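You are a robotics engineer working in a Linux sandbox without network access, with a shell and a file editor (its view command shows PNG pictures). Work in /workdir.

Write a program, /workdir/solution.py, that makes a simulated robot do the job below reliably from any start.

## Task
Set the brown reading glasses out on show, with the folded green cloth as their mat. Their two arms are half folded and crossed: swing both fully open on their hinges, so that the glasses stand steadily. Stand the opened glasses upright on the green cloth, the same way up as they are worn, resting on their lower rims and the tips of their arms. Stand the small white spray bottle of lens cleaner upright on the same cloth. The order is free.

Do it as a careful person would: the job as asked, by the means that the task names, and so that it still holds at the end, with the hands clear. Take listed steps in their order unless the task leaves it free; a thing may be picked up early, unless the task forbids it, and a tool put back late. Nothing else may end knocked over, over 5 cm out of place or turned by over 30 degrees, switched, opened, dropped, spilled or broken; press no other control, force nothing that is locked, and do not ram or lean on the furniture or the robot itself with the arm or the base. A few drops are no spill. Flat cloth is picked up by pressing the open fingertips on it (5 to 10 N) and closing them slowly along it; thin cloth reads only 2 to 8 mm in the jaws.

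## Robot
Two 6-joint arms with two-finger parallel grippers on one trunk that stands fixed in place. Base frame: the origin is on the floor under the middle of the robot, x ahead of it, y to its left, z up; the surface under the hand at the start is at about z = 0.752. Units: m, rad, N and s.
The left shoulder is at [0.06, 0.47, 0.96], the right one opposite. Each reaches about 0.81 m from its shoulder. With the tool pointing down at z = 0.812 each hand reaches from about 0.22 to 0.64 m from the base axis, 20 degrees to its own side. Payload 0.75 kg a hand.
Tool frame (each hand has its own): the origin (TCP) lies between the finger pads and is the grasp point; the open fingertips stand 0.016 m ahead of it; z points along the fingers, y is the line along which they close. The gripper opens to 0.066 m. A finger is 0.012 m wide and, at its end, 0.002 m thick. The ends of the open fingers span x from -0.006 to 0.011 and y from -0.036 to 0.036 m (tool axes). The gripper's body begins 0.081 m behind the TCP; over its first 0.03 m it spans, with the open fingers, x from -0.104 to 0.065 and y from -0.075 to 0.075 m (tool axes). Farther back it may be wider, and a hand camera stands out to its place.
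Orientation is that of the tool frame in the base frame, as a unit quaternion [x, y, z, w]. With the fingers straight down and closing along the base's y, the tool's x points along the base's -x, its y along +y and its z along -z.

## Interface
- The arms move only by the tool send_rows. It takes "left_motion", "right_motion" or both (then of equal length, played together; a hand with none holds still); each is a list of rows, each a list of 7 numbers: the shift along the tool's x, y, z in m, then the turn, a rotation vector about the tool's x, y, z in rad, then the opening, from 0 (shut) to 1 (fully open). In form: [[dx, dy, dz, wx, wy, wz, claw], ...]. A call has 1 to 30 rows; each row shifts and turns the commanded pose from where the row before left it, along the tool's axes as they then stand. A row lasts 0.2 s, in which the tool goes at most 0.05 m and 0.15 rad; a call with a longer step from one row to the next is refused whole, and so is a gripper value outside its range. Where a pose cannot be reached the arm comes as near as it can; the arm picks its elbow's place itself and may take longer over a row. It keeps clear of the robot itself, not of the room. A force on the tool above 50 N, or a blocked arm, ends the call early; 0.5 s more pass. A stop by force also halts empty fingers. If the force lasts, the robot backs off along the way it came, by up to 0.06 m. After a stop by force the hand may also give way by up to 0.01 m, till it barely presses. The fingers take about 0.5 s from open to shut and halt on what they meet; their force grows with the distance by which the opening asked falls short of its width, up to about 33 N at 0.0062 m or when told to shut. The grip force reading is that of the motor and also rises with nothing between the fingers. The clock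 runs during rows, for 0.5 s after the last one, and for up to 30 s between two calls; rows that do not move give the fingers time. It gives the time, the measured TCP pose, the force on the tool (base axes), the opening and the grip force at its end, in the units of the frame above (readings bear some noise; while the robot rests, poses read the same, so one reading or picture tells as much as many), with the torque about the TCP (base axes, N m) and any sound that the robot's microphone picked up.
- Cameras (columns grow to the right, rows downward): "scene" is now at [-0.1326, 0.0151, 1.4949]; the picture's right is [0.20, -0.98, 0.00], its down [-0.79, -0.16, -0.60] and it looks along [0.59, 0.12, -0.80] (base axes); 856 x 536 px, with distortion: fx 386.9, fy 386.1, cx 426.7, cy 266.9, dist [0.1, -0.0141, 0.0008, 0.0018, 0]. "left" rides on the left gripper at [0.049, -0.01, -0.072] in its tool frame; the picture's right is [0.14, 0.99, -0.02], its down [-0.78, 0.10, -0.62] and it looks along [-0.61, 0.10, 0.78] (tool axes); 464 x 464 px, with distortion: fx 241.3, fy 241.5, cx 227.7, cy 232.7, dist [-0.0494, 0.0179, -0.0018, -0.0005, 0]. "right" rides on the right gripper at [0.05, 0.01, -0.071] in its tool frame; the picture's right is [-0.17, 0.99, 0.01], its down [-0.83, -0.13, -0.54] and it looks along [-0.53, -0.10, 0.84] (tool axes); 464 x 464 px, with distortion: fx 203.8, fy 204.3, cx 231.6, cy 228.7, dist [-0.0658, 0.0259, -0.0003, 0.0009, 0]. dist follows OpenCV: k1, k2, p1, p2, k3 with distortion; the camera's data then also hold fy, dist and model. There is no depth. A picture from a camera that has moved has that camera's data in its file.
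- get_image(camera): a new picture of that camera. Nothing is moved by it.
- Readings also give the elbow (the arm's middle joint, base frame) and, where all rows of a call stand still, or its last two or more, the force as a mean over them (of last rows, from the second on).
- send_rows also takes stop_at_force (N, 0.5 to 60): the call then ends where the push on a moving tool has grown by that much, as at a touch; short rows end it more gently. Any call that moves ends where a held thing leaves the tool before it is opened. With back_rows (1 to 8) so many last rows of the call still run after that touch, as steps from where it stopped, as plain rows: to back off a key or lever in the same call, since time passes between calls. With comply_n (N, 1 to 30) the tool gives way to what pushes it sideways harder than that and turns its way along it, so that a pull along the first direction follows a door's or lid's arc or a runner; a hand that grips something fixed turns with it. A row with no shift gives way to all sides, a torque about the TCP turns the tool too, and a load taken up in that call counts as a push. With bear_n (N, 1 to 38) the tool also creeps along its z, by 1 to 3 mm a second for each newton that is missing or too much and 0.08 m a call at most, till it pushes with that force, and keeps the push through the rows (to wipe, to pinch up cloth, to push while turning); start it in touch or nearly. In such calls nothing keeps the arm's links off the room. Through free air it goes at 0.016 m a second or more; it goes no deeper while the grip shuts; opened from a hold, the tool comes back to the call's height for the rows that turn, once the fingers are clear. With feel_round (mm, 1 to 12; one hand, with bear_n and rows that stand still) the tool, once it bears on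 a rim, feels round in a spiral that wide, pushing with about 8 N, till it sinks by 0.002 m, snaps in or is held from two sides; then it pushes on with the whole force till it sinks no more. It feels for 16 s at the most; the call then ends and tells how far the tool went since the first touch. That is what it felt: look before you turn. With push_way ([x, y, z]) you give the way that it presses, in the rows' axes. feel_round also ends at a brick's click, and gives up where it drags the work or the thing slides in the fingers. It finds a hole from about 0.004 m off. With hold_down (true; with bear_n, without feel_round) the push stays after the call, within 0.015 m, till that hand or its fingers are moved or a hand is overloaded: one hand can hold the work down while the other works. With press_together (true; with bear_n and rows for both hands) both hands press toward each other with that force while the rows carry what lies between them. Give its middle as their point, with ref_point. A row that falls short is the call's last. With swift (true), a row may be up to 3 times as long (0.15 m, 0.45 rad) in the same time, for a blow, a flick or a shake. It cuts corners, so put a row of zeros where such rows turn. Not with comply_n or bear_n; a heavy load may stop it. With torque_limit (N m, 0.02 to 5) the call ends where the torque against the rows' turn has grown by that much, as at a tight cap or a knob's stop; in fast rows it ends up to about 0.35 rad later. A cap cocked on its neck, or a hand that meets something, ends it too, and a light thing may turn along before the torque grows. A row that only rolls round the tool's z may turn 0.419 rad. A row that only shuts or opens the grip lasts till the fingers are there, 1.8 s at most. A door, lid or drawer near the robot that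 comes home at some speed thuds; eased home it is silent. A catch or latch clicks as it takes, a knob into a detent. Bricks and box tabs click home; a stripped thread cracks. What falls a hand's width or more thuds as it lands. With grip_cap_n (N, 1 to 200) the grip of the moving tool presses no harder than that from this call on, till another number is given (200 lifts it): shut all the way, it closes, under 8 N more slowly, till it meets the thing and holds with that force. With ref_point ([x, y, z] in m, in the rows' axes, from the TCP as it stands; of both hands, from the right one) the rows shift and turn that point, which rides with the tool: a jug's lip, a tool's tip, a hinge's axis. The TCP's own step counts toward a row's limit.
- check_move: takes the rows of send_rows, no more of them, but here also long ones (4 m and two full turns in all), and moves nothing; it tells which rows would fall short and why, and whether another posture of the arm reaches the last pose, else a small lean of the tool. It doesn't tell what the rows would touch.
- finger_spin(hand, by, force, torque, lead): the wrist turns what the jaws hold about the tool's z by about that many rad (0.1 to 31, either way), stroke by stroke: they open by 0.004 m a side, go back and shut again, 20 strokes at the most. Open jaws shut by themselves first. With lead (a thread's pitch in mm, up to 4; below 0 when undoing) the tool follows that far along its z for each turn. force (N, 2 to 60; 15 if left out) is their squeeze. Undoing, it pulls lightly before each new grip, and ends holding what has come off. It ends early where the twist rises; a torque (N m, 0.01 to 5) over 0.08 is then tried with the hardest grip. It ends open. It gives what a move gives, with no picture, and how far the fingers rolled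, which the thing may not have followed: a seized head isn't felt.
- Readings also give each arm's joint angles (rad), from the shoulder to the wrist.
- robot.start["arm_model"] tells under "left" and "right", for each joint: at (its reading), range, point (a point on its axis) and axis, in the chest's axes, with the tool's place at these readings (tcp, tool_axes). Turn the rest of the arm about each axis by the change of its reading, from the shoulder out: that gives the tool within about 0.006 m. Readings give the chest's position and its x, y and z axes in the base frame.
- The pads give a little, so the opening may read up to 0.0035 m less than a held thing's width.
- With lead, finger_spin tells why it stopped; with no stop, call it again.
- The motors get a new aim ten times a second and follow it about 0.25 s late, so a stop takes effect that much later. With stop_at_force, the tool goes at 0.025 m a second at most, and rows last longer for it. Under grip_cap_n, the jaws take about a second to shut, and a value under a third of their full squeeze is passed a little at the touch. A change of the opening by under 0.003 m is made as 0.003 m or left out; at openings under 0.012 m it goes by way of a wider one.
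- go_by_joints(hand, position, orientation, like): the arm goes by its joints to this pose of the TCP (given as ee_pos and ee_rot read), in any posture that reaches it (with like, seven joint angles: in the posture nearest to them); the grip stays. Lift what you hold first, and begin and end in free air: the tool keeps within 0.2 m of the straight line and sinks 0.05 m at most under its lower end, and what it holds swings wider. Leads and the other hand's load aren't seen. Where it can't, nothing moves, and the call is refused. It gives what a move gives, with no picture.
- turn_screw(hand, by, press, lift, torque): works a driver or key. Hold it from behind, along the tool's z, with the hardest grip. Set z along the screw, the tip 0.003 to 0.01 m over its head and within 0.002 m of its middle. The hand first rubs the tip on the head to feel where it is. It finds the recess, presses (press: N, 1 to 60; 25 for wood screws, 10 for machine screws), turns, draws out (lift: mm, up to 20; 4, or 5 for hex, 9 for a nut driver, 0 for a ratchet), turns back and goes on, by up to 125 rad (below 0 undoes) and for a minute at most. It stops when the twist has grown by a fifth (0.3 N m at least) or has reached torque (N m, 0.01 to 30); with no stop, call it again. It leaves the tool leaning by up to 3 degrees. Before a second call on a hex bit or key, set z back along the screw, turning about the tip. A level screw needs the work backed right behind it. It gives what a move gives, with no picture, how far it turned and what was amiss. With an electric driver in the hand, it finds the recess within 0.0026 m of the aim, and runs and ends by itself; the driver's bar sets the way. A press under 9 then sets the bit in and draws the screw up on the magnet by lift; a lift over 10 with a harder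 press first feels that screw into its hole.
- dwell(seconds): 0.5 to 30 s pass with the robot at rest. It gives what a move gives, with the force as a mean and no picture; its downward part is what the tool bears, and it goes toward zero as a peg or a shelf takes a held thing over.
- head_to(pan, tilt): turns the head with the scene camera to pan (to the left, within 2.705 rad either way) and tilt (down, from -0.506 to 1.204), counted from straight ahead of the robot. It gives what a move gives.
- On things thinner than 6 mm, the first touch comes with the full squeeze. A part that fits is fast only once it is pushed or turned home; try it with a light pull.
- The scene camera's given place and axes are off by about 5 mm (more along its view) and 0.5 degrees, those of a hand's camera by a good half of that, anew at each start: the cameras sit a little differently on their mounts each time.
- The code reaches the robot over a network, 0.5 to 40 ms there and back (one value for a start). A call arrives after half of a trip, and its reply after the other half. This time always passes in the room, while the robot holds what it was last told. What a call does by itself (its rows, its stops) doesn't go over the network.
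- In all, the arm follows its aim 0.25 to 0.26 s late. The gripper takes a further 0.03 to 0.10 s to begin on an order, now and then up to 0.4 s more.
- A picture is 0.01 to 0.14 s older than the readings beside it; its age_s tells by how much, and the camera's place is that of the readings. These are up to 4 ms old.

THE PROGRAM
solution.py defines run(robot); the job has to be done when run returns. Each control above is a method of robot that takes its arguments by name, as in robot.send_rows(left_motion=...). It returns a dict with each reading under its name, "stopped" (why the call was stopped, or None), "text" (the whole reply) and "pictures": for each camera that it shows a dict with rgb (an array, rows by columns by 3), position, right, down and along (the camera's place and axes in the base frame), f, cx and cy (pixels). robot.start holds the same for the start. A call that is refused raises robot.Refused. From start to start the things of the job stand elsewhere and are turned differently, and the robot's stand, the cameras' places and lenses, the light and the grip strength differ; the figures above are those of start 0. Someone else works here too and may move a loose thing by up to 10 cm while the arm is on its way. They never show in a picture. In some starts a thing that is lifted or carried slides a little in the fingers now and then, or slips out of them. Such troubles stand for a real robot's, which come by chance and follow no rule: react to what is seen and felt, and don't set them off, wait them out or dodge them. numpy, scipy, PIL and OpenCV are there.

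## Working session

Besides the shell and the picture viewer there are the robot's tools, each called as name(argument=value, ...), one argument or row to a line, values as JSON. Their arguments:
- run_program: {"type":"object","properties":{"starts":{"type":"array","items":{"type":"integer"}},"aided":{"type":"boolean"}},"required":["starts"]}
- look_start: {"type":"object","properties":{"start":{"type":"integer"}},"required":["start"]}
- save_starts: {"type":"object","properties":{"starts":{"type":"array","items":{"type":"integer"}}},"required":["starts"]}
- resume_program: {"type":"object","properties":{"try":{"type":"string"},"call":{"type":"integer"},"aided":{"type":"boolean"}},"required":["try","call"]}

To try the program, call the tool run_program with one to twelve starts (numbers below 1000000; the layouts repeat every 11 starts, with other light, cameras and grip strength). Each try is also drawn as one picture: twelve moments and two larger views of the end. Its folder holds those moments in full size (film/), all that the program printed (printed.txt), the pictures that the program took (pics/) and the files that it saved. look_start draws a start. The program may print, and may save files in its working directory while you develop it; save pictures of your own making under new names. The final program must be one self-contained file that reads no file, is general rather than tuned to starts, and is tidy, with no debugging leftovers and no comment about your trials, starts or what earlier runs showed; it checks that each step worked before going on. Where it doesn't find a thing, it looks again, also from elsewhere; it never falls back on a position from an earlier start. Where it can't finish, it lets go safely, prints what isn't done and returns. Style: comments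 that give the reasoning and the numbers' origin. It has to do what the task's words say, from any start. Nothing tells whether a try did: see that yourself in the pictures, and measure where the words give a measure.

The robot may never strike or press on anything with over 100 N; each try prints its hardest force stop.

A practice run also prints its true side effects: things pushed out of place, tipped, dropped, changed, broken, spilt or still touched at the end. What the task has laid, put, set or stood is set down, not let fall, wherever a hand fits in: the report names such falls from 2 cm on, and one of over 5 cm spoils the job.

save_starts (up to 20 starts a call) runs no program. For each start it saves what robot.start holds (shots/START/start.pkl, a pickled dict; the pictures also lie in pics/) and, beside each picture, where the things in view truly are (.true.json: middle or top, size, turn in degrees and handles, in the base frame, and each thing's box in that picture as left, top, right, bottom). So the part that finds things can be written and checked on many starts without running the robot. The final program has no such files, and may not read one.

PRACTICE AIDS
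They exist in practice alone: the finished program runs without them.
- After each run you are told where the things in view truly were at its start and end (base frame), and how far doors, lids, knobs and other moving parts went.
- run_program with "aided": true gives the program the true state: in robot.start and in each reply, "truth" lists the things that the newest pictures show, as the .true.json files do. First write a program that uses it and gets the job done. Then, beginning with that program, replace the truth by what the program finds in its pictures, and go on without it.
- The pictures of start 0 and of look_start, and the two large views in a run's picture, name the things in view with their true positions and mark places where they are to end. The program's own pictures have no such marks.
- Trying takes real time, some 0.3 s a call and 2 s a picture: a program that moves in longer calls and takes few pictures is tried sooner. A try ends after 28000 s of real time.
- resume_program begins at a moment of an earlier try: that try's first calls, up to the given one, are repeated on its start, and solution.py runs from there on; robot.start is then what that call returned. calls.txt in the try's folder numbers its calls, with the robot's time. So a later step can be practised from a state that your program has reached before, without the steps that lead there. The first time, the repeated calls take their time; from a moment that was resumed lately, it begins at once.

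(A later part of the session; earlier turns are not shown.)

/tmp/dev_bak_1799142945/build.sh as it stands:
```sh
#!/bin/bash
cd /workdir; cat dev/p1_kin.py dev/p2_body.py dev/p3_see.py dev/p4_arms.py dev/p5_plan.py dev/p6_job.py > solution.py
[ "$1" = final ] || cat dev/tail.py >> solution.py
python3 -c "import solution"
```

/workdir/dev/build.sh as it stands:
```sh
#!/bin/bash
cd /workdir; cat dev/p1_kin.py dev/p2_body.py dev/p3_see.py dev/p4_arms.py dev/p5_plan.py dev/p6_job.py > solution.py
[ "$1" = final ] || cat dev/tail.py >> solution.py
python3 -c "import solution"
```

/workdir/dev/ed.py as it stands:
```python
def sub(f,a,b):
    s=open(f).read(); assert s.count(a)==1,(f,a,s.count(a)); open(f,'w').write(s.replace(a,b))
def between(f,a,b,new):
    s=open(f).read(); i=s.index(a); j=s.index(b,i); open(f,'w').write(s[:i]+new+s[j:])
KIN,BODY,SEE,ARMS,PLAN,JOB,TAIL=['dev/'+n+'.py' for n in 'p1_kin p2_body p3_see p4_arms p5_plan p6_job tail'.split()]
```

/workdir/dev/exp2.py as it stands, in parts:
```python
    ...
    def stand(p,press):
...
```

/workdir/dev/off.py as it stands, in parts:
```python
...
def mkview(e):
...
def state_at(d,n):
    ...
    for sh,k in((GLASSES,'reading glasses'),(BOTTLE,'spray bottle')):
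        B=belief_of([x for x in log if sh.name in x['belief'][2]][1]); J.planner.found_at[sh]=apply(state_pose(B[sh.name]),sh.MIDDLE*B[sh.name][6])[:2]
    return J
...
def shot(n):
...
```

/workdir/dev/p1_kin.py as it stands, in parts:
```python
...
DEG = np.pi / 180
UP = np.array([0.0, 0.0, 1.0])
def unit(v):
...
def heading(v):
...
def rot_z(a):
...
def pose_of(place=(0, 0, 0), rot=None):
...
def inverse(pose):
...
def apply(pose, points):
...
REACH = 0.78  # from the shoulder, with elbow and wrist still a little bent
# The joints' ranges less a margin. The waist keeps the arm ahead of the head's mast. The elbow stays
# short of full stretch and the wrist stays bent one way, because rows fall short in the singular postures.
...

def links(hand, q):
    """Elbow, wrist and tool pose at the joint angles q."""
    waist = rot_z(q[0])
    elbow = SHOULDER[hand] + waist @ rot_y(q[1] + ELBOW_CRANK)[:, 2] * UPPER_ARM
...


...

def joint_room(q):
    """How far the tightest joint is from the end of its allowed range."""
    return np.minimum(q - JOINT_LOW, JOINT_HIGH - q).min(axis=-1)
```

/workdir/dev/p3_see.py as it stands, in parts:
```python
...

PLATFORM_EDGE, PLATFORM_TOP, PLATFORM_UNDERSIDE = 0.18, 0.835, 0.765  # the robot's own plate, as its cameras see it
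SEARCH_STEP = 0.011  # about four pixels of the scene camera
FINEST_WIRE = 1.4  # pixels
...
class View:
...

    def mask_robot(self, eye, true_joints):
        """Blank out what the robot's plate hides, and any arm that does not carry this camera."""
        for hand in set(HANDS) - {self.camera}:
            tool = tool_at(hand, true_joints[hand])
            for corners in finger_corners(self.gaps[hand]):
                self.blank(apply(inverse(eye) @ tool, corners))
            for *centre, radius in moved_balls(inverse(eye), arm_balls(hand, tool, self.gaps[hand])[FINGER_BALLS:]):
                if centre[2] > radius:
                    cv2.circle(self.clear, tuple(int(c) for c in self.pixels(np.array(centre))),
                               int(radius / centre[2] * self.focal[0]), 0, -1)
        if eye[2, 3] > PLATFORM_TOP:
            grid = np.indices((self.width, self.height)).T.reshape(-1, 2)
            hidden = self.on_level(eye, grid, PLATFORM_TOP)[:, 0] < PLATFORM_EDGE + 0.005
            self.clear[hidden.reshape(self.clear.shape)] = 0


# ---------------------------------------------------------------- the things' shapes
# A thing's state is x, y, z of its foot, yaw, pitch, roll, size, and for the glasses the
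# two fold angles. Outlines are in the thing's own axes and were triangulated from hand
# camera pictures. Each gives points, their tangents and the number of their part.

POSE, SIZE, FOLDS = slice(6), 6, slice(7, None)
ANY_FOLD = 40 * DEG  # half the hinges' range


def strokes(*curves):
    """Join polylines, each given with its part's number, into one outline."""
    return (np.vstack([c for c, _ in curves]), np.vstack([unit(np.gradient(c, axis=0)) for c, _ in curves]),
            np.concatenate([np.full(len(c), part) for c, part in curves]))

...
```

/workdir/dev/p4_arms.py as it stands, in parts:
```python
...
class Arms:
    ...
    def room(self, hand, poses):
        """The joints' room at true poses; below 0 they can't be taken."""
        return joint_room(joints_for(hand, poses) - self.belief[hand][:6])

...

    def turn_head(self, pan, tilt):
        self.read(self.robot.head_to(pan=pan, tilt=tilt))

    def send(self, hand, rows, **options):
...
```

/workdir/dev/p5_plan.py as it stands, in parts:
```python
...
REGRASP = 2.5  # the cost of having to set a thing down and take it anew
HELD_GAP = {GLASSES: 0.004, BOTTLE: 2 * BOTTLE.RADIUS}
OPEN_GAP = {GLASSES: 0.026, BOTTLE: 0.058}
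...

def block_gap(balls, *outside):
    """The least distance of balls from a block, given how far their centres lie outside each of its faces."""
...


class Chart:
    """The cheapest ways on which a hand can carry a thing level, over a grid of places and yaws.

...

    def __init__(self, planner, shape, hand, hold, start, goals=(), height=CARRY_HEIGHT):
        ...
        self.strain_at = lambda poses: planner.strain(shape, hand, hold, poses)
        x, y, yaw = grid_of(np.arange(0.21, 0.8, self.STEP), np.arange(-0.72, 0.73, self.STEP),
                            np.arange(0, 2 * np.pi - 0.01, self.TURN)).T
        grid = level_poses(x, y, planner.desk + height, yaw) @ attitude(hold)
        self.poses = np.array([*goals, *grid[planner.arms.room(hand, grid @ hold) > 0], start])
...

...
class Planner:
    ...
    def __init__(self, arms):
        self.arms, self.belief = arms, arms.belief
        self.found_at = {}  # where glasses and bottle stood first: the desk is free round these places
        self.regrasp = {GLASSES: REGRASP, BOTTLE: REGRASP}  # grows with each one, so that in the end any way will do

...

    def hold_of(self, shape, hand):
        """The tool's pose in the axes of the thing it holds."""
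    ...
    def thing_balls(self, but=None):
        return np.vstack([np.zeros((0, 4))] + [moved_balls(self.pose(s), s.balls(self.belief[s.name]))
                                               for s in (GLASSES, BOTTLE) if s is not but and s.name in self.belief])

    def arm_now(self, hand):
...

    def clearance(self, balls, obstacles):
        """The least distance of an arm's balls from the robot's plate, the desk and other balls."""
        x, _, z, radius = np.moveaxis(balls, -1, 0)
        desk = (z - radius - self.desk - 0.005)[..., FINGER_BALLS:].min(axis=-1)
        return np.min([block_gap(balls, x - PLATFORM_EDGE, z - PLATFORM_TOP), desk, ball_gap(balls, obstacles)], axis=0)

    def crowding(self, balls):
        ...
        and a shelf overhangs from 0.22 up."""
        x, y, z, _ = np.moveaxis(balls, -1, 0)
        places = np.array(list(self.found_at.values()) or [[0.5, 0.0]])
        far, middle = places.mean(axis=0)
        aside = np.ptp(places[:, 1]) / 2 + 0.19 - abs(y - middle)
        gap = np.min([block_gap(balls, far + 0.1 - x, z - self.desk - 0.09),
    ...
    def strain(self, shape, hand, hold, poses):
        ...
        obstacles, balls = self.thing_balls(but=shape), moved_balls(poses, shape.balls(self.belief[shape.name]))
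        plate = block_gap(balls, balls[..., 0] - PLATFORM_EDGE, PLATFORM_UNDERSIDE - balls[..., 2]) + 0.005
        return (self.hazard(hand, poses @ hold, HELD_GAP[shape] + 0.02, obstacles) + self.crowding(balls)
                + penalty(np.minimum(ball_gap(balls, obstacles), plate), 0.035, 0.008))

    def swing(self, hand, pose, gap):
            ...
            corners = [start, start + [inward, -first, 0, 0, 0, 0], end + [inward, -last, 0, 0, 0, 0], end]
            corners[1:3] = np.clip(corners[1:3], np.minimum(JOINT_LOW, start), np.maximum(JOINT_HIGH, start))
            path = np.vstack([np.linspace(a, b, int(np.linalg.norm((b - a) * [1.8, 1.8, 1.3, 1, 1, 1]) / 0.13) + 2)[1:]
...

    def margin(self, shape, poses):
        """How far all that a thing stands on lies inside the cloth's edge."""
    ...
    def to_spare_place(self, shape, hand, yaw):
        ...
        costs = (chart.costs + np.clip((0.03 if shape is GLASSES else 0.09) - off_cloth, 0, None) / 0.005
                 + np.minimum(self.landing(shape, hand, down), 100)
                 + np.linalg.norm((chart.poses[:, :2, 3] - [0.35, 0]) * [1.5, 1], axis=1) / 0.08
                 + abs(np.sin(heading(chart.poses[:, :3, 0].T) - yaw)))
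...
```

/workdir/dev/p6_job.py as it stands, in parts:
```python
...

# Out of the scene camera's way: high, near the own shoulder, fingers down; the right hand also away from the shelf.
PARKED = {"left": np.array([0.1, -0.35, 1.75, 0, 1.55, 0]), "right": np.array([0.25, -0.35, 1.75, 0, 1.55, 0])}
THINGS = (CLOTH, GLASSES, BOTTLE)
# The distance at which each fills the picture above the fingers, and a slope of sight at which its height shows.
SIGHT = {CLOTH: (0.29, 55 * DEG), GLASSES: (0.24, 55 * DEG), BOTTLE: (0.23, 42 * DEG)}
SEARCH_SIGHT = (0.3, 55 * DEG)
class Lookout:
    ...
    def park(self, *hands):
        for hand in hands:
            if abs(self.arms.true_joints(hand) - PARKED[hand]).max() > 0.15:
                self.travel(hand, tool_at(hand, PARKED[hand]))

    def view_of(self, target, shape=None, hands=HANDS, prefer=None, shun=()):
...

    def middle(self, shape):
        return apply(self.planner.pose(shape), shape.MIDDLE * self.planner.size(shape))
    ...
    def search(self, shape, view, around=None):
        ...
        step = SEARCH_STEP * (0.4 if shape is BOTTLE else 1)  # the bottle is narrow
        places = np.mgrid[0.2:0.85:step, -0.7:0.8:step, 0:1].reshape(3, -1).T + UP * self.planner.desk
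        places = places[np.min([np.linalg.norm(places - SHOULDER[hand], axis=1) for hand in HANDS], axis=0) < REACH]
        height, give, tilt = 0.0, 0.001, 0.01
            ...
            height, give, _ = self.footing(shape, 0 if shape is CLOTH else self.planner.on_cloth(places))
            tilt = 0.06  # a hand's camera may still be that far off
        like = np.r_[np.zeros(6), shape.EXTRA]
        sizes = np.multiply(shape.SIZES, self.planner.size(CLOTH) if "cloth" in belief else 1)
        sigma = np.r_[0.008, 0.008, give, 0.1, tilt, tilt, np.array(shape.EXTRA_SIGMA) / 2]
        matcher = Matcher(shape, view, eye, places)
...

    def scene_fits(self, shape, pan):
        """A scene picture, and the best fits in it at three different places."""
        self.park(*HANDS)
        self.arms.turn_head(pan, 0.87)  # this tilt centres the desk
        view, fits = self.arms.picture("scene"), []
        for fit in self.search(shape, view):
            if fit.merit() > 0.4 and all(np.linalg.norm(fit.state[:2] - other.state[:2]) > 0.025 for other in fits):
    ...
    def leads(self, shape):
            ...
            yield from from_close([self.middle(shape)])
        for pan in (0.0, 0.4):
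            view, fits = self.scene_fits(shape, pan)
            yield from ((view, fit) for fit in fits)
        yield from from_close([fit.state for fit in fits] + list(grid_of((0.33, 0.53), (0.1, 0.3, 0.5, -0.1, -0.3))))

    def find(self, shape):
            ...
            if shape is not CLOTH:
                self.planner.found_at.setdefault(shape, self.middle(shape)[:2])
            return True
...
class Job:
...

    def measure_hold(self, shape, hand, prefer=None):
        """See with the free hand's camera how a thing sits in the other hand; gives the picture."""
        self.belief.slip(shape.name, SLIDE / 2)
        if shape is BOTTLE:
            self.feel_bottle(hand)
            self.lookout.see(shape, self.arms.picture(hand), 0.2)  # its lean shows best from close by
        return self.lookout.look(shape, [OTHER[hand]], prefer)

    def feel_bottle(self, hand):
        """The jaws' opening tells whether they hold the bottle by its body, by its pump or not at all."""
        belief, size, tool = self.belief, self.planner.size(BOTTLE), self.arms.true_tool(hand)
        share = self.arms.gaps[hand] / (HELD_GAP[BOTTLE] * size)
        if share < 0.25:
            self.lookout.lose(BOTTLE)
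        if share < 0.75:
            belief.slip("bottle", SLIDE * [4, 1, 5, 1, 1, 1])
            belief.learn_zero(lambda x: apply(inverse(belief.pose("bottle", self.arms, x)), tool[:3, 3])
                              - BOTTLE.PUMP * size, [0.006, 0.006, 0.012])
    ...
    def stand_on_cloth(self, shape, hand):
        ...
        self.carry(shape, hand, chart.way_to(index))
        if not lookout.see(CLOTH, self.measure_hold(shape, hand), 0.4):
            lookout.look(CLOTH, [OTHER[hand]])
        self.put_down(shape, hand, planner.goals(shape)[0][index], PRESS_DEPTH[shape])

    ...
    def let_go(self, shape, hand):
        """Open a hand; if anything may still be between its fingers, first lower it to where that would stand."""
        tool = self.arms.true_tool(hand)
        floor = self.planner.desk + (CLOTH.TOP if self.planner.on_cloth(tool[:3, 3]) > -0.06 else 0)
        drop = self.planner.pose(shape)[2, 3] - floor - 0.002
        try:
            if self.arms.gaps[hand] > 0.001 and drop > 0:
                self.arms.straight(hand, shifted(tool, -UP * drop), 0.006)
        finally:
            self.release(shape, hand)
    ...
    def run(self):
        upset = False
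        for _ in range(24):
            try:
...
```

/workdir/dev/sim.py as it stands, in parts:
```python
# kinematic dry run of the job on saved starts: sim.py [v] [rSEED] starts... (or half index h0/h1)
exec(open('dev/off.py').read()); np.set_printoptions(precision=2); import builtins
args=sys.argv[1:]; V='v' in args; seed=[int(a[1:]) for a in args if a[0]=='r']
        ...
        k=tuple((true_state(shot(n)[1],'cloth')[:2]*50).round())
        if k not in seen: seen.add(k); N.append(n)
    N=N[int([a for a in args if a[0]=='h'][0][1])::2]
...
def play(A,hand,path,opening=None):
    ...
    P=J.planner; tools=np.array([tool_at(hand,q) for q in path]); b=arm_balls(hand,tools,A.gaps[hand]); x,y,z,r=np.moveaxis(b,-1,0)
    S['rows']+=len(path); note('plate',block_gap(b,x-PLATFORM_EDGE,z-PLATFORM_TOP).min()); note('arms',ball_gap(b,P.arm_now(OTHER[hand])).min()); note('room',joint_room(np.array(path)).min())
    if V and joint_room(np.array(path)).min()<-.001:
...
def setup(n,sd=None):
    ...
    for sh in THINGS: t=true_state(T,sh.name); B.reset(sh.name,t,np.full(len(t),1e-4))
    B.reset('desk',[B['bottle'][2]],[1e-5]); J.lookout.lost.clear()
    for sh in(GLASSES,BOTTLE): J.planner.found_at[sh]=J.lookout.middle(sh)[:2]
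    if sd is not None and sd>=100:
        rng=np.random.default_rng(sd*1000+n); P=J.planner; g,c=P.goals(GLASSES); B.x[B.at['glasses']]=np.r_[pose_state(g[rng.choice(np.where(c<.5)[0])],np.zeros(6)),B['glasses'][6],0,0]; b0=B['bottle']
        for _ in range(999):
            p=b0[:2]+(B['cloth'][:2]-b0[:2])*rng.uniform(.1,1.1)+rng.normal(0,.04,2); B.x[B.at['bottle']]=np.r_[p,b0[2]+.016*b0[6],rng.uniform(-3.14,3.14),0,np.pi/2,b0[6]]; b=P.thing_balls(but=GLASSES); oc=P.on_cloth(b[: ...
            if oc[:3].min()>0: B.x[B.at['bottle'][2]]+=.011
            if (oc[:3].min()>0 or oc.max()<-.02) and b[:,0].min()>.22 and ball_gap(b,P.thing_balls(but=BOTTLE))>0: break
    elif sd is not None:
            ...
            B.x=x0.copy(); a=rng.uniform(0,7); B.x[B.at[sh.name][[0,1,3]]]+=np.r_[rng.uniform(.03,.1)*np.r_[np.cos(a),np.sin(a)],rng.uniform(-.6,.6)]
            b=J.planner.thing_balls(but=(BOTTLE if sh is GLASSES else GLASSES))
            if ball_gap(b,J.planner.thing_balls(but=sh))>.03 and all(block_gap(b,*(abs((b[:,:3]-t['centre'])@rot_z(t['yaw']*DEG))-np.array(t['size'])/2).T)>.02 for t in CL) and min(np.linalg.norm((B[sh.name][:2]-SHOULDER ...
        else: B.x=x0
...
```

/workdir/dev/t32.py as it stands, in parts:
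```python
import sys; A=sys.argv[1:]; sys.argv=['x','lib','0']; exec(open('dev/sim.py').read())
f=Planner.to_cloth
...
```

View /workdir/v/a.png

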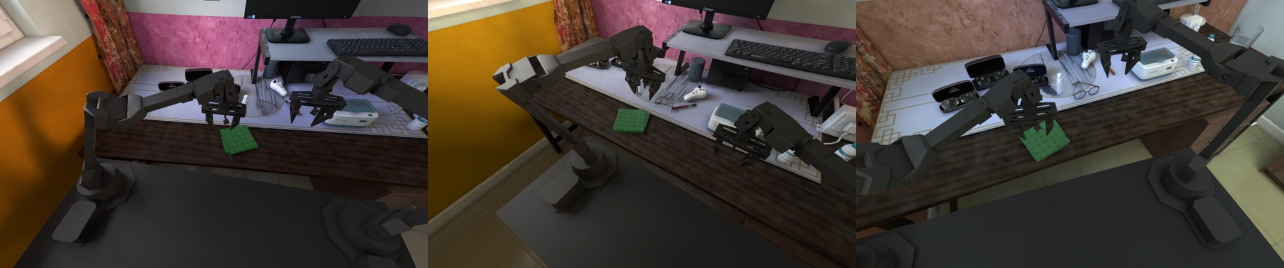

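```bash
cd /workdir && cat > /tmp/e.py <<'EOF'
exec(open('dev/ed.py').read())
# ---- build
between(KIN,"# The joints' ranges less a margin.","\n\ndef links",'''# The joints' ranges less a margin. The waist keeps each arm off the head's mast. The elbow stays short
# of full stretch and the wrist stays bent one way, because rows fall short in the singular postures.
JOINT_LOW = {hand: np.array([waist, -1.0, 0.55, -2.3, 0.25, -2.93]) for hand, waist in zip(HANDS, (-1.7, -2.3))}
JOINT_HIGH = {hand: np.array([waist, 1.19, 2.7, 2.3, 2.1, 2.93]) for hand, waist in zip(HANDS, (2.3, 1.7))}
# Opposite corners of the robot's plate, and balls that cover the arms' mounts on it, as its cameras see them.
PLATE_LOW, PLATE_HIGH = np.array([-0.26, -0.615, 0.765]), np.array([0.18, 0.615, 0.835])
MOUNTS = np.array([[*SHOULDER[hand][:2], z, 0.07] for hand in HANDS for z in (0.86, 0.94)])
''')
sub(KIN,'''def joint_room(q):''','''def joint_room(hand, q):''')
sub(KIN,'''np.minimum(q - JOINT_LOW, JOINT_HIGH - q)''','''np.minimum(q - JOINT_LOW[hand], JOINT_HIGH[hand] - q)''')
sub(ARMS,'''joint_room(joints_for''','''joint_room(hand, joints_for''')
s=open(PLAN).read(); i=s.index('def block_gap'); j=s.index('class Chart'); blk=s[i:j]; open(PLAN,'w').write(s[:i]+s[j:])
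s=open(BODY).read().rstrip('\n')
open(BODY,'w').write(s+'\n\n\n'+blk+'''def plate_gap(balls):
    return block_gap(balls, *np.moveaxis(np.maximum(PLATE_LOW - balls[..., :3], balls[..., :3] - PLATE_HIGH), -1, 0))

''')
# ---- pictures
sub(SEE,'''PLATFORM_EDGE, PLATFORM_TOP, PLATFORM_UNDERSIDE = 0.18, 0.835, 0.765  # the robot's own plate, as its cameras see it
''','')
between(SEE,'''    def mask_robot''','''

# ---------------------------------------------------------------- the things' shapes''','''    def mask_robot(self, eye, true_joints):
        """Blank out what the robot's plate hides, and any arm that does not carry this camera."""
        for hand in set(HANDS) - {self.camera}:
            elbow, _, tool = links(hand, true_joints[hand])
            for corners in finger_corners(self.gaps[hand]):
                self.blank(apply(inverse(eye) @ tool, corners))
            balls = np.vstack([arm_balls(hand, tool, self.gaps[hand])[FINGER_BALLS:],
                               np.linspace([*SHOULDER[hand], 0.025], [*elbow, 0.025], 10)])
            for *centre, radius in moved_balls(inverse(eye), balls):
                if centre[2] > radius:
                    cv2.circle(self.clear, tuple(int(c) for c in self.pixels(np.array(centre))),
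                               int(radius / centre[2] * self.focal[0]), 0, -1)
        if eye[2, 3] > PLATE_HIGH[2]:
            points = self.on_level(eye, np.indices((self.width, self.height)).T.reshape(-1, 2), PLATE_HIGH[2])
            hidden = np.maximum(PLATE_LOW - points, points - PLATE_HIGH).max(axis=1) < 0.005
            self.clear[hidden.reshape(self.clear.shape)] = 0

    def mat_edge(self, eye, height):
        """The long straight edge at this height where dark wood gives way to the light desk mat.

        Gives its contrast, and a pose on the floor under it whose x axis points into the desk."""
        ways, distances = np.arange(-130, 131, 1.5) * DEG, np.arange(0.2, 1.1, 0.01)
        grid = grid_of(distances, np.arange(-0.7, 0.71, 0.02), [height]).reshape(len(distances), -1, 3)
        cells = self.cells(self.pixels(np.array([apply(inverse(eye), grid @ rot_z(way).T) for way in ways])))
        white, clear = self.white[cells], self.clear[cells]
        steps = ((white[:, 2:] - white[:, :-2]) * clear[:, 2:] * clear[:, :-2]).mean(axis=2)
        way, distance = np.unravel_index(steps.argmax(), steps.shape)
        return steps.max(), pose_of(rot=rot_z(ways[way])) @ pose_of([distances[distance + 1], 0, 0])
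''')
sub(ARMS,'''    def turn_head(self, pan, tilt):
        self.read(self.robot.head_to(pan=pan, tilt=tilt))
''','''    def turn_head(self, target):
        sight = unit(target - self.robot.start["pictures"]["scene"]["position"])
        self.read(self.robot.head_to(pan=float(np.clip(heading(sight), -2.6, 2.6)),
                                     tilt=float(min(np.arcsin(-sight[2]), 1.2))))
''')
# ---- planning
sub(PLAN,'''HELD_GAP = {''','''MEETING_PLACE = np.array([0.35, 0.0])  # both hands reach it well
HELD_GAP = {''')
sub(PLAN,'''        x, y, yaw = grid_of(np.arange(0.21, 0.8, self.STEP), np.arange(-0.72, 0.73, self.STEP),
                            np.arange(0, 2 * np.pi - 0.01, self.TURN)).T
''','''        places = np.array([MEETING_PLACE, start[:2, 3], planner.pose(CLOTH)[:2, 3]])
        x, y, yaw = grid_of(*[np.arange(along.min() - 0.24, along.max() + 0.25, self.STEP) for along in places.T],
                            np.arange(0, 2 * np.pi - 0.01, self.TURN)).T
''')
sub(PLAN,'''        self.found_at = {}''','''        self.mat = pose_of([0.45, 0, 0])  # the desk mat's front edge; till it is seen, straight ahead
        self.found_at = {}''')
sub(PLAN,'''    def hold_of(self''','''    def on_mat(self, points):
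        """Points in the desk's axes: how far behind the mat's front edge, how far to the left, how high."""
        return apply(inverse(self.mat), points)

    def hold_of(self''')
sub(PLAN,'''        return np.vstack([np.zeros((0, 4))] + [moved_balls(self.pose(s), s.balls(self.belief[s.name]))
                                               for s in (GLASSES, BOTTLE) if s is not but and s.name in self.belief])
''','''        return np.vstack([MOUNTS] + [moved_balls(self.pose(s), s.balls(self.belief[s.name]))
                                     for s in (GLASSES, BOTTLE) if s is not but and s.name in self.belief])
''')
sub(PLAN,'''        x, _, z, radius = np.moveaxis(balls, -1, 0)
        desk = (z - radius - self.desk - 0.005)[..., FINGER_BALLS:].min(axis=-1)
        return np.min([block_gap(balls, x - PLATFORM_EDGE, z - PLATFORM_TOP), desk, ball_gap(balls, obstacles)], axis=0)
''','''        desk = (balls[..., 2] - balls[..., 3] - self.desk - 0.005)[..., FINGER_BALLS:].min(axis=-1)
        return np.min([plate_gap(balls), desk, ball_gap(balls, obstacles)], axis=0)
''')
sub(PLAN,'''        x, y, z, _ = np.moveaxis(balls, -1, 0)
        places = np.array(list(self.found_at.values()) or [[0.5, 0.0]])
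        far, middle = places.mean(axis=0)
''','''        x, y, z = np.moveaxis(self.on_mat(balls[..., :3]), -1, 0)
        places = self.on_mat(list(self.found_at.values())) if self.found_at else np.array([[0.08, 0, 0]])
        far, middle, _ = places.mean(axis=0)
''')
sub(PLAN,'''        plate = block_gap(balls, balls[..., 0] - PLATFORM_EDGE, PLATFORM_UNDERSIDE - balls[..., 2]) + 0.005
''','')
sub(PLAN,'''ball_gap(balls, obstacles), plate), 0.035''','''ball_gap(balls, obstacles), plate_gap(balls) + 0.005), 0.035''')
sub(PLAN,'''np.minimum(JOINT_LOW, start), np.maximum(JOINT_HIGH, start))''','''np.minimum(JOINT_LOW[hand], start), np.maximum(JOINT_HIGH[hand], start))''')
sub(PLAN,'''    def margin(self''','''    def overhang(self, points):
        """How far points lie in front of what is surely desk: the wood reaches some 0.27 m before the mat."""
        return np.clip(-0.21 - self.on_mat(points)[..., 0], 0, None)

    def margin(self''')
sub(PLAN,'''                 + np.minimum(self.landing(shape, hand, down), 100)
                 + np.linalg.norm((chart.poses[:, :2, 3] - [0.35, 0]) * [1.5, 1], axis=1) / 0.08''','''                 + np.minimum(self.landing(shape, hand, down), 100) + self.overhang(balls[..., :3]).max(axis=1) / 0.002
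                 + np.linalg.norm((chart.poses[:, :2, 3] - MEETING_PLACE) * [1.5, 1], axis=1) / 0.08''')
# ---- lookout
between(JOB,"# Out of the scene camera's way","THINGS =",'''# Out of the scene camera's way: high, near the own shoulder, fingers down; the right hand also away from the shelf.
PARKED = {"left": np.array([0.1, -0.35, 1.75, 0, 1.55, 0]), "right": np.array([0.25, -0.35, 1.75, 0, 1.55, 0])}
# Side-on to the desk, one arm stands between the head and the things; it leans forward out of the way.
PARKED_ASIDE = {"left": np.array([-0.3, 0.25, 1.3, 0, 1.55, 0]), "right": np.array([0.3, 0.25, 1.3, 0, 1.55, 0])}
''')
sub(JOB,'''            if abs(self.arms.true_joints(hand) - PARKED[hand]).max() > 0.15:
                self.travel(hand, tool_at(hand, PARKED[hand]))
''','''            in_front = (SHOULDER[hand] - SHOULDER[OTHER[hand]]) @ self.planner.mat[:3, 0] > 0.6
            parked = (PARKED_ASIDE if in_front else PARKED)[hand]
            if abs(self.arms.true_joints(hand) - parked).max() > 0.15:
                self.travel(hand, tool_at(hand, parked))

    def scene_view(self):
        """A scene picture. It also tells where the desk is, which the robot may face or have at its side."""
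        view = self.arms.picture("scene")
        contrast, mat = view.mat_edge(self.belief.eye(view), self.planner.desk)
        if contrast > 0.35:  # the whole edge in sight gives about 1.2
            self.planner.mat = mat
        return view
''')
sub(JOB,'''        places = np.mgrid[0.2:0.85:step, -0.7:0.8:step, 0:1].reshape(3, -1).T + UP * self.planner.desk
''','''        places = apply(self.planner.mat, np.mgrid[-0.27:0.36:step, -0.8:0.8:step, 0:1].reshape(3, -1).T + UP * self.planner.desk)
''')
sub(JOB,'''            tilt = 0.06  # a hand's camera may still be that far off
''','''            tilt = 0.06  # a hand's camera may still be that far off
        elif shape is not CLOTH:  # the job's things lie together; farther off are only the mat's ornaments and the wall
            places = places[np.linalg.norm(places - belief["cloth"][:3], axis=1) < 0.55]
''')
sub(JOB,'''    def scene_fits(self, shape, pan):
        """A scene picture, and the best fits in it at three different places."""
        self.park(*HANDS)
        self.arms.turn_head(pan, 0.87)  # this tilt centres the desk
        view, fits = self.arms.picture("scene"), []
''','''    def scene_fits(self, shape, aside):
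        """A scene picture aimed this far to the left on the desk, and the best fits in it at three different places."""
        self.park(*HANDS)
        self.arms.turn_head(apply(self.planner.mat, [0.05, aside, self.planner.desk]))
        view, fits = self.scene_view(), []
''')
sub(JOB,'''        for pan in (0.0, 0.4):
            view, fits = self.scene_fits(shape, pan)
''','''        for aside in (0.0, 0.27):
            view, fits = self.scene_fits(shape, aside)
''')
sub(JOB,'''        yield from from_close([fit.state for fit in fits] + list(grid_of((0.33, 0.53), (0.1, 0.3, 0.5, -0.1, -0.3))))
''','''        yield from from_close([fit.state for fit in fits])
        yield from from_close(apply(self.planner.mat, grid_of((-0.11, 0.09), (0.1, 0.3, 0.5, -0.1, -0.3), [0])))
''')
sub(JOB,'''self.middle(shape)[:2])''','''self.middle(shape))''')
sub(JOB,'''    def middle(self, shape):''','''    def can_view(self, shape, hand):
        return np.isfinite(self.planner.viewpoint(hand, self.middle(shape), *SIGHT[shape])[0])

    def middle(self, shape):''')
between(JOB,'''    def measure_hold''','''    def feel_bottle''','''    def measure_hold(self, shape, hand, prefer=None):
        """See with the free hand's camera how a thing sits in the other hand; gives the picture.

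        Where the free hand can't get near, the holder's own camera at least shows that it is still there."""
        lookout = self.lookout
        self.belief.slip(shape.name, SLIDE / 2)
        if shape is BOTTLE:
            self.feel_bottle(hand)
            lookout.see(shape, self.arms.picture(hand), 0.2)  # its lean shows best from close by
        if lookout.can_view(shape, OTHER[hand]):
            return lookout.look(shape, [OTHER[hand]], prefer)
        view = self.arms.picture(hand)
        if lookout.misses(shape, view):
            lookout.lose(shape)
        return view

''')
sub(JOB,'''        if not lookout.see(CLOTH, self.measure_hold(shape, hand), 0.4):
            lookout.look(CLOTH, [OTHER[hand]])
''','''        view = self.measure_hold(shape, hand)
        if not lookout.see(CLOTH, view, 0.4):
            if lookout.can_view(CLOTH, OTHER[hand]):
                lookout.look(CLOTH, [OTHER[hand]])
            elif lookout.misses(CLOTH, view):
                lookout.lose(CLOTH)
''')
sub(JOB,'''        tool = self.arms.true_tool(hand)
        floor = self.planner.desk + (CLOTH.TOP if self.planner.on_cloth(tool[:3, 3]) > -0.06 else 0)
        drop = self.planner.pose(shape)[2, 3] - floor - 0.002
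        try:
            if self.arms.gaps[hand] > 0.001 and drop > 0:
                self.arms.straight(hand, shifted(tool, -UP * drop), 0.006)
''','''        arms, planner = self.arms, self.planner
        try:
            if planner.overhang(self.lookout.middle(shape)) > 0:
                self.lookout.park(OTHER[hand])
                chart, index = planner.to_spare_place(shape, hand, 0.0)
                arms.follow(hand, chart.way_to(index))
            tool = arms.true_tool(hand)
            floor = planner.desk + (CLOTH.TOP if planner.on_cloth(tool[:3, 3]) > -0.06 else 0)
            drop = planner.pose(shape)[2, 3] - floor - 0.002
            if arms.gaps[hand] > 0.001 and drop > 0:
                arms.straight(hand, shifted(tool, -UP * drop), 0.006)
''')
sub(JOB,'''first lower it to where that would stand."""''','''first bring that down to the desk."""''')
sub(JOB,'''        upset = False
        for _ in range(24):''','''        self.lookout.scene_view()
        upset = False
        for _ in range(24):''')
import re
for f in (PLAN,JOB,'dev/sim.py'):
    s=open(f).read(); open(f,'w').write(s.replace('thing_balls','obstacles'))
f='dev/sim.py'; s=open(f).read()
s=s.replace('joint_room(np','joint_room(hand,np').replace('block_gap(b,x-PLATFORM_EDGE,z-PLATFORM_TOP)','plate_gap(b)').replace('J.lookout.middle(sh)[:2]','J.lookout.middle(sh)')
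s=s.replace("J.lookout.lost.clear()\n","J.lookout.lost.clear()\n    v=mkview(dict(cam='scene',pic=s['pictures']['scene'],read=s)); v.mask_robot(v.given,v.joints); J.planner.mat=v.mat_edge(v.given,J.planner.desk)[1]\n")
s=s.replace("b=P.obstacles(but=GLASSES);","b=P.obstacles(but=GLASSES)[4:];").replace("b[:,0].min()>.22 and","plate_gap(b+[0,0,.05,0])>.03 and").replace("else GLASSES))\n","else GLASSES))[4:]\n")
s=s.replace("        if k not in seen:","        if k not in seen and all(w in shot(n)[1] for w in('spray bottle','reading glasses','reading glasses left temple','reading glasses right temple')):")
open(f,'w').write(s)
s=open('dev/off.py').read(); open('dev/off.py','w').write(s.replace("sh.MIDDLE*B[sh.name][6])[:2]","sh.MIDDLE*B[sh.name][6])"))
EOF
python /tmp/e.py && dev/build.sh && python dev/sim.py v 404 223 | cut -c1-200 && time (python dev/sim.py h0 & python dev/sim.py h1; wait) 2>&1 | cut -c1-200; cat dev/t16.py
```

```text
404 ok Gr o1(5.3) o2(0.8) c(0.8) Br c(0.6) |
223 ok Gr o2(4.7) o1(1.2) c(inf) aside Gl c(3.6) Bl c(1.1) |
1 ok Gr o1(0.8) o2(0.6) c(inf) aside Gl c(0.3) Bl c(0.6) | room -46@c(0.6)
452 ok Gr o1(1.0) o2(0.7) c(8.2) aside Gl c(0.3) Bl c(3.7) | room -88@c(3.7)
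3 ok Gr o1(1.5) o2(0.7) c(8.5) aside Gr c(0.3) Br c(0.6) | clutter 8@Ggame 
17 ok Gl o1(3.9) o2(1.1) c(0.4) Bl c(0.6) | clutter 11@Glens 
8 ok Gr o1(4.4) o2(0.7) c(0.3) Br c(0.6) | room -111@G
9 ok Gl o1(3.9) o2(0.7) c(3.1) Bl c(0.4) | room -6@c(3.1)
# scene search on saved starts: cloth, then glasses and bottle
exec(open('dev/off.py').read()); cv2.setNumThreads(1); np.set_printoptions(precision=2); out=[]
class R: Refused=Exception
for n in SHOTS[int(sys.argv[1])::2]:
    s,T=shot(n); R.start=s; J=Job(R); A=J.arms; v=View('scene',s['pictures']['scene'],A.joints,A.tools,A.gaps); J.belief.begin(v)
    for sh in THINGS:
        if sh.name[0] not in 'c'+sys.argv[2]: continue
        t=true_state(T,sh.name); eye=J.belief.eye(v); o=sh.outline_from(eye,t); seen=v.shows(apply(inverse(eye),sh.placed(t[None],o[0],o[2])[0])).mean()
        if sh is not CLOTH and seen<.8: continue
        if sh is CLOTH:
            J.belief.reset('cloth',t,np.full(7,.003)); J.belief.reset('desk',[t[2]+.002],[.003]); continue
        F=J.lookout.search(sh,v); g=[np.linalg.norm(f.state[:2]-t[:2])<.03 for f in F]; best=[([f for f,k in zip(F,g) if k==w] or [None])[0] for w in (True,False)]
        m=[f.merit() if f else 0 for f in best]; out.append((sh.name,*m))
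        if m[0]<m[1]+.12: print(n,sh.name,*[f'{f.merit():.2f} L{f.likeness:.2f} {(f.state[:2]-t[:2])}' if f else None for f in best])
for k in('glasses','bottle'):
    a=np.array([o[1:] for o in out if o[0]==k])
    if len(a): print(k,len(a),np.percentile(a,[0,10,50,100],axis=0).T.ravel())
real	2m28.650s
user	4m26.731s
sys	0m22.459s
```

run_program(
  starts=[404,426,459,410],
  aided=true,
)

```text
start 404: the program ran to its end; ended at 392 s after 158 calls; force stops 1, the hardest at 52 N; side effects: none; picture: runs/045_start404/film.png
truly, at the start (base frame, m): reading glasses left temple middle [0.066, -1.015, 0.779], turned to 33.5 degrees (shut 84.0, open 0.0); reading glasses right temple middle [0.083, -1.039, 0.78], turned to 40.0 degrees (shut 88.0, open 0.0); reading glasses middle [0.134, -1.002, 0.78], turned 116.0 degrees; folded cleaning cloth middle [0.26, -0.753, 0.768]; spray bottle middle [0.239, -0.975, 0.801], turned 148.0 degrees
truly, at the end (base frame, m): reading glasses left temple middle [0.451, -0.65, 0.766], turned to 8.1 degrees (shut 84.0, open 0.0); reading glasses right temple middle [0.408, -0.69, 0.772], turned to 63.5 degrees (shut 88.0, open 0.0); reading glasses middle [0.371, -0.697, 0.778], turned 88.0 degrees; folded cleaning cloth middle [0.26, -0.753, 0.768]; spray bottle middle [0.239, -0.975, 0.801], turned 148.0 degrees
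truly, parts that move: reading glasses left temple turns from 84 (shut) to 0 (open) degrees: 33.5 at the start, -0 to 34.8 on the way, 8.1 at the end; reading glasses right temple turns from 88 (shut) to 0 (open) degrees: 40 at the start, 40 to 65.8 on the way, 63.5 at the end; blue glasses case lid turns from 0 (shut) to 100 (open) degrees: 100 at the start, 100 to 100 on the way, 100 at the end; cleaner lid turns from 0 (shut) to 98 (open) degrees: -0 at the start, -0 to -0 on the way, -0 at the end; black glasses case lid turns from 0 (shut) to 90 (open) degrees: 90 at the start, 90 to 90 on the way, 90 at the end; grey sunglasses left temple turns from 84 (shut) to 0 (open) degrees: 83.5 at the start, 83.5 to 83.5 on the way, 83.5 at the end; thumb stick turns from 0 (shut) to 20 (open) degrees: 0 at the start, 0 to 0 on the way, 0 at the end; cleaner start button slides from 0 (shut) to 2 (open) mm: -0 at the start, -0 to -0 on the way, -0 at the end
@33 Setback: the glasses: not where expected
#46 !! ['stopped in row 4 (right hand): the force on the tool passed its limit at 52 N (the readings are from after the stop); the commanded pose is now the measured one']
@46 Setback: the right hand was stopped: stopped in row 4 (right hand): the force on the tool passed its limit at 52 N (the readings are from after the stop); the commanded pose is now the measured one
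@52 Setback: the glasses: not where expected
@105 Setback: the glasses: not where expected
Not done: the glasses could not be found
TRUE feet [-76 -43 -199 -143] z 34 tilt [0 -170] fold [8.1 63.5] bottle tilt 0 in -114
cpu 110 desk 0.7583 [0.1 -0.2 0.3 -0.0 0.1 -0.2] [-1.5 0.1 -0.2 2.9 1.0 -0.8]

start 426: the program ran to its end; ended at 272 s after 119 calls; force stops 0; side effects: none; picture: runs/045_start426/film.png
truly, at the start (base frame, m): reading glasses left temple middle [0.067, -1.014, 0.779], turned to 33.7 degrees (shut 84.0, open 0.0); reading glasses right temple middle [0.083, -1.038, 0.78], turned to 40.0 degrees (shut 88.0, open 0.0); reading glasses middle [0.135, -1.001, 0.78], turned 115.0 degrees; folded cleaning cloth middle [0.26, -0.753, 0.768]; spray bottle middle [0.239, -0.975, 0.801], turned 148.0 degrees; spray cap middle [0.239, -0.975, 0.858], turned 148.0 degrees; spray pump middle [0.239, -0.975, 0.809], turned 148.0 degrees; grey sunglasses middle [0.353, -1.077, 0.776], turned 174.0 degrees; blue glasses case middle [0.355, -1.07, 0.77], turned 176.0 degrees; lens brush middle [-0.041, -1.04, 0.766], turned -61.0 degrees; blue glasses case lid middle [0.351, -1.123, 0.807], turned to 100.0 degrees (shut 0.0, open 100.0)
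truly, at the end (base frame, m): reading glasses left temple middle [0.208, -0.803, 0.793], turned to -0.0 degrees (shut 84.0, open 0.0); reading glasses right temple middle [0.316, -0.753, 0.792], turned to 0.5 degrees (shut 88.0, open 0.0); reading glasses middle [0.229, -0.705, 0.791], turned -155.0 degrees; folded cleaning cloth middle [0.26, -0.754, 0.767]; spray bottle middle [0.261, -0.767, 0.812], turned 64.0 degrees
truly, parts that move: reading glasses left temple turns from 84 (shut) to 0 (open) degrees: 33.7 at the start, -0 to 33.7 on the way, -0 at the end; reading glasses right temple turns from 88 (shut) to 0 (open) degrees: 40 at the start, -0 to 46.4 on the way, 0.5 at the end; blue glasses case lid turns from 0 (shut) to 100 (open) degrees: 100 at the start, 100 to 100 on the way, 100 at the end; cleaner lid turns from 0 (shut) to 98 (open) degrees: -0 at the start, -0 to -0 on the way, -0 at the end; spray button slides from 0 (shut) to 4 (open) mm: -0 at the start, -0 to -0 on the way, -0 at the end; thumb stick turns from 0 (shut) to 20 (open) degrees: 0 at the start, 0 to 0 on the way, 0 at the end; lower controller button slides from 0 (shut) to 2 (open) mm: -0 at the start, -0 to -0 on the way, -0 at the end; upper controller button slides from 0 (shut) to 2 (open) mm: -0 at the start, -0 to -0 on the way, -0 at the end
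Done.
TRUE feet [15 17 10 10] z 15 tilt [-0 2] fold [-0.0 0.5] bottle tilt 0 in 65
cpu 35 desk 0.7576 [-1.1 -0.5 0.8 2.6 -1.4 -2.2] [-1.0 0.7 -0.7 3.1 1.1 0.1]

start 459: the program ran to its end; ended at 133 s after 71 calls; force stops 0; side effects: reading glasses is still touched; picture: runs/045_start459/film.png
truly, at the start (base frame, m): reading glasses left temple middle [0.066, -1.015, 0.779], turned to 33.9 degrees (shut 84.0, open 0.0); reading glasses right temple middle [0.083, -1.038, 0.78], turned to 40.5 degrees (shut 88.0, open 0.0); reading glasses middle [0.134, -1.002, 0.78], turned 116.0 degrees; folded cleaning cloth middle [0.26, -0.753, 0.768]
truly, at the end (base frame, m): reading glasses left temple middle [0.061, -1.043, 0.779], turned to 32.1 degrees (shut 84.0, open 0.0); reading glasses right temple middle [0.079, -1.066, 0.779], turned to 43.0 degrees (shut 88.0, open 0.0); reading glasses middle [0.132, -1.039, 0.78], turned 110.0 degrees; folded cleaning cloth middle [0.26, -0.753, 0.768]; spray bottle middle [0.239, -0.975, 0.801], turned 148.0 degrees; spray pump middle [0.239, -0.975, 0.809], turned 148.0 degrees; spray cap middle [0.239, -0.975, 0.858], turned 148.0 degrees; lens brush middle [-0.041, -1.04, 0.766], turned -61.0 degrees; grey sunglasses middle [0.353, -1.077, 0.776], turned 174.0 degrees; blue glasses case middle [0.355, -1.07, 0.77], turned 176.0 degrees; blue glasses case lid middle [0.351, -1.123, 0.807], turned to 100.0 degrees (shut 0.0, open 100.0); game controller middle [0.021, -1.199, 0.784], turned -151.0 degrees; speaker middle [0.078, -1.364, 0.822], turned -142.0 degrees; monitor middle [0.065, -1.307, 1.127], turned -176.0 degrees; black glasses case middle [0.538, -1.153, 0.775],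 turned -166.0 degrees; black sunglasses middle [0.537, -1.161, 0.781], turned -168.0 degrees
truly, parts that move: reading glasses left temple turns from 84 (shut) to 0 (open) degrees: 33.9 at the start, 30.4 to 33.9 on the way, 32.1 at the end; reading glasses right temple turns from 88 (shut) to 0 (open) degrees: 40.5 at the start, 40.4 to 43 on the way, 43 at the end; blue glasses case lid turns from 0 (shut) to 100 (open) degrees: 100 at the start, 100 to 100 on the way, 100 at the end; cleaner lid turns from 0 (shut) to 98 (open) degrees: -0 at the start, -0 to -0 on the way, -0 at the end; thumb stick turns from 0 (shut) to 20 (open) degrees: 0 at the start, 0 to 0 on the way, 0 at the end; black glasses case lid turns from 0 (shut) to 90 (open) degrees: 90 at the start, 90 to 90 on the way, 90 at the end; spray button slides from 0 (shut) to 4 (open) mm: -0 at the start, -0 to -0 on the way, -0 at the end; grey sunglasses left temple turns from 84 (shut) to 0 (open) degrees: 83.5 at the start, 83.5 to 83.5 on the way, 83.5 at the end
@33 Setback: the glasses: not where expected
@47 Setback: the right hand fell short of its aim
@48 Setback: the right hand fell short of its aim
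@49 Setback: the right hand fell short of its aim
@50 Setback: the right hand fell short of its aim
The hands could not be parked: the right hand fell short of its aim
Not done: the glasses are not fully open; the glasses do not stand on the cloth; the bottle does not stand on the cloth
TRUE feet [-150 -161 -276 -287] z 2 tilt [0 0] fold [32.1 43.0] bottle tilt 0 in -114
cpu 34 desk 0.7645 [0.0 0.0 0.0 0.0 0.0 0.0] [-0.7 -0.2 -0.3 3.0 0.6 1.0]

start 410: the program ran to its end; ended at 284 s after 150 calls; force stops 0; side effects: none; picture: runs/045_start410/film.png
truly, at the start (base frame, m): reading glasses left temple middle [0.501, -0.179, 0.766], turned to 35.5 degrees (shut 84.0, open 0.0); reading glasses right temple middle [0.502, -0.207, 0.767], turned to 41.5 degrees (shut 88.0, open 0.0); reading glasses middle [0.569, -0.207, 0.767], turned 81.0 degrees; folded cleaning cloth middle [0.296, 0.078, 0.753]; spray bottle middle [0.518, -0.028, 0.786], turned -103.0 degrees; spray cap middle [0.518, -0.028, 0.843], turned -103.0 degrees; spray pump middle [0.518, -0.028, 0.794], turned -103.0 degrees; lens brush middle [0.567, -0.378, 0.752], turned -56.0 degrees; cleaner lid middle [0.557, -0.569, 0.837], turned to -0.0 degrees (shut 0.0, open 98.0); ultrasonic cleaner middle [0.546, -0.569, 0.786], turned -87.0 degrees; cleaner start button middle [0.498, -0.632, 0.827], slid to -0.0 (shut 0.0, open 0.002); lower controller button middle [0.678, -0.316, 0.791], slid to -0.0 (shut 0.0, open 0.002); upper controller button middle [0.685, -0.331, 0.793], slid to -0.0 (shut 0.0, open 0.002); game controller middle [0.653, -0.296, 0.769], turned -122.0 degrees; thumb stick middle [0.697, -0.303, 0.797], turned to 0.0 degrees (shut 0.0, open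 20.0); grey sunglasses middle [0.651, 0.061, 0.761], turned -97.0 degrees
truly, at the end (base frame, m): reading glasses left temple middle [0.351, 0.07, 0.781], turned to 0.0 degrees (shut 84.0, open 0.0); reading glasses right temple middle [0.234, 0.127, 0.778], turned to -0.0 degrees (shut 88.0, open 0.0); reading glasses middle [0.254, 0.019, 0.778], turned -26.0 degrees; folded cleaning cloth middle [0.296, 0.078, 0.752]; spray bottle middle [0.294, 0.077, 0.797], turned 105.0 degrees; cleaner lid middle [0.557, -0.569, 0.837], turned to -0.0 degrees (shut 0.0, open 98.0); cleaner start button middle [0.498, -0.632, 0.827], slid to -0.0 (shut 0.0, open 0.002); ultrasonic cleaner middle [0.546, -0.569, 0.786], turned -87.0 degrees; lens brush middle [0.567, -0.378, 0.752], turned -56.0 degrees
truly, parts that move: reading glasses left temple turns from 84 (shut) to 0 (open) degrees: 35.5 at the start, -0 to 36.1 on the way, 0 at the end; reading glasses right temple turns from 88 (shut) to 0 (open) degrees: 41.5 at the start, -0 to 42.5 on the way, -0 at the end; cleaner lid turns from 0 (shut) to 98 (open) degrees: -0 at the start, -0 to -0 on the way, -0 at the end; cleaner start button slides from 0 (shut) to 2 (open) mm: -0 at the start, -0 to -0 on the way, -0 at the end; lower controller button slides from 0 (shut) to 2 (open) mm: -0 at the start, -0 to -0 on the way, -0 at the end; upper controller button slides from 0 (shut) to 2 (open) mm: -0 at the start, -0 to -0 on the way, -0 at the end; thumb stick turns from 0 (shut) to 20 (open) degrees: 0 at the start, 0 to 0 on the way, 0 at the end; blue glasses case lid turns from 0 (shut) to 100 (open) degrees: 100 at the start, 100 to 100 on the way, 100 at the end
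Done.
TRUE feet [4 3 10 5] z 16 tilt [-1 1] fold [0.0 -0.0] bottle tilt 1 in 67
cpu 31 desk 0.7445 [-0.9 0.4 -0.2 4.4 1.9 -0.1] [-1.0 -0.0 0.1 4.3 -0.4 -0.4]
```

```bash
cd /workdir && (python dev/sim.py v 452 1 & python dev/sim.py v 8; wait) | cut -c1-200
```

```text
   right ['g', 'pick_up', 'take', 'follow'] [ 0.46  0.81  1.17 -0.1   0.37 -3.04] 3 4
   right ['set_out_glasses', 'g', 'open_arm', 'follow'] [ 0.46  0.81  1.17 -0.1   0.37 -3.04] 0 40
8 ok Gr o1(4.4) o2(0.7) c(0.3) Br c(0.6) | room -111@G
   left ['stand_on_cloth', 'put_down', 'withdraw', 'follow'] [-1.09  1.24  0.54  0.69  2.19 -2.34] 4 5
   left ['put_down', 'look', 'view_of', 'travel'] [-1.09  1.18  0.54  0.69  2.19 -2.34] 0 36
452 ok Gr o1(1.0) o2(0.7) c(8.2) aside Gl c(0.3) Bl c(3.7) | room -88@c(3.7)
   left ['stand_on_cloth', 'put_down', 'withdraw', 'follow'] [-0.93  1.    0.65  0.45  2.15 -2.48] 4 5
   left ['put_down', 'look', 'view_of', 'travel'] [-0.93  0.94  0.65  0.45  2.15 -2.48] 0 31
1 ok Gr o1(0.8) o2(0.6) c(inf) aside Gl c(0.3) Bl c(0.6) | room -46@c(0.6)
```

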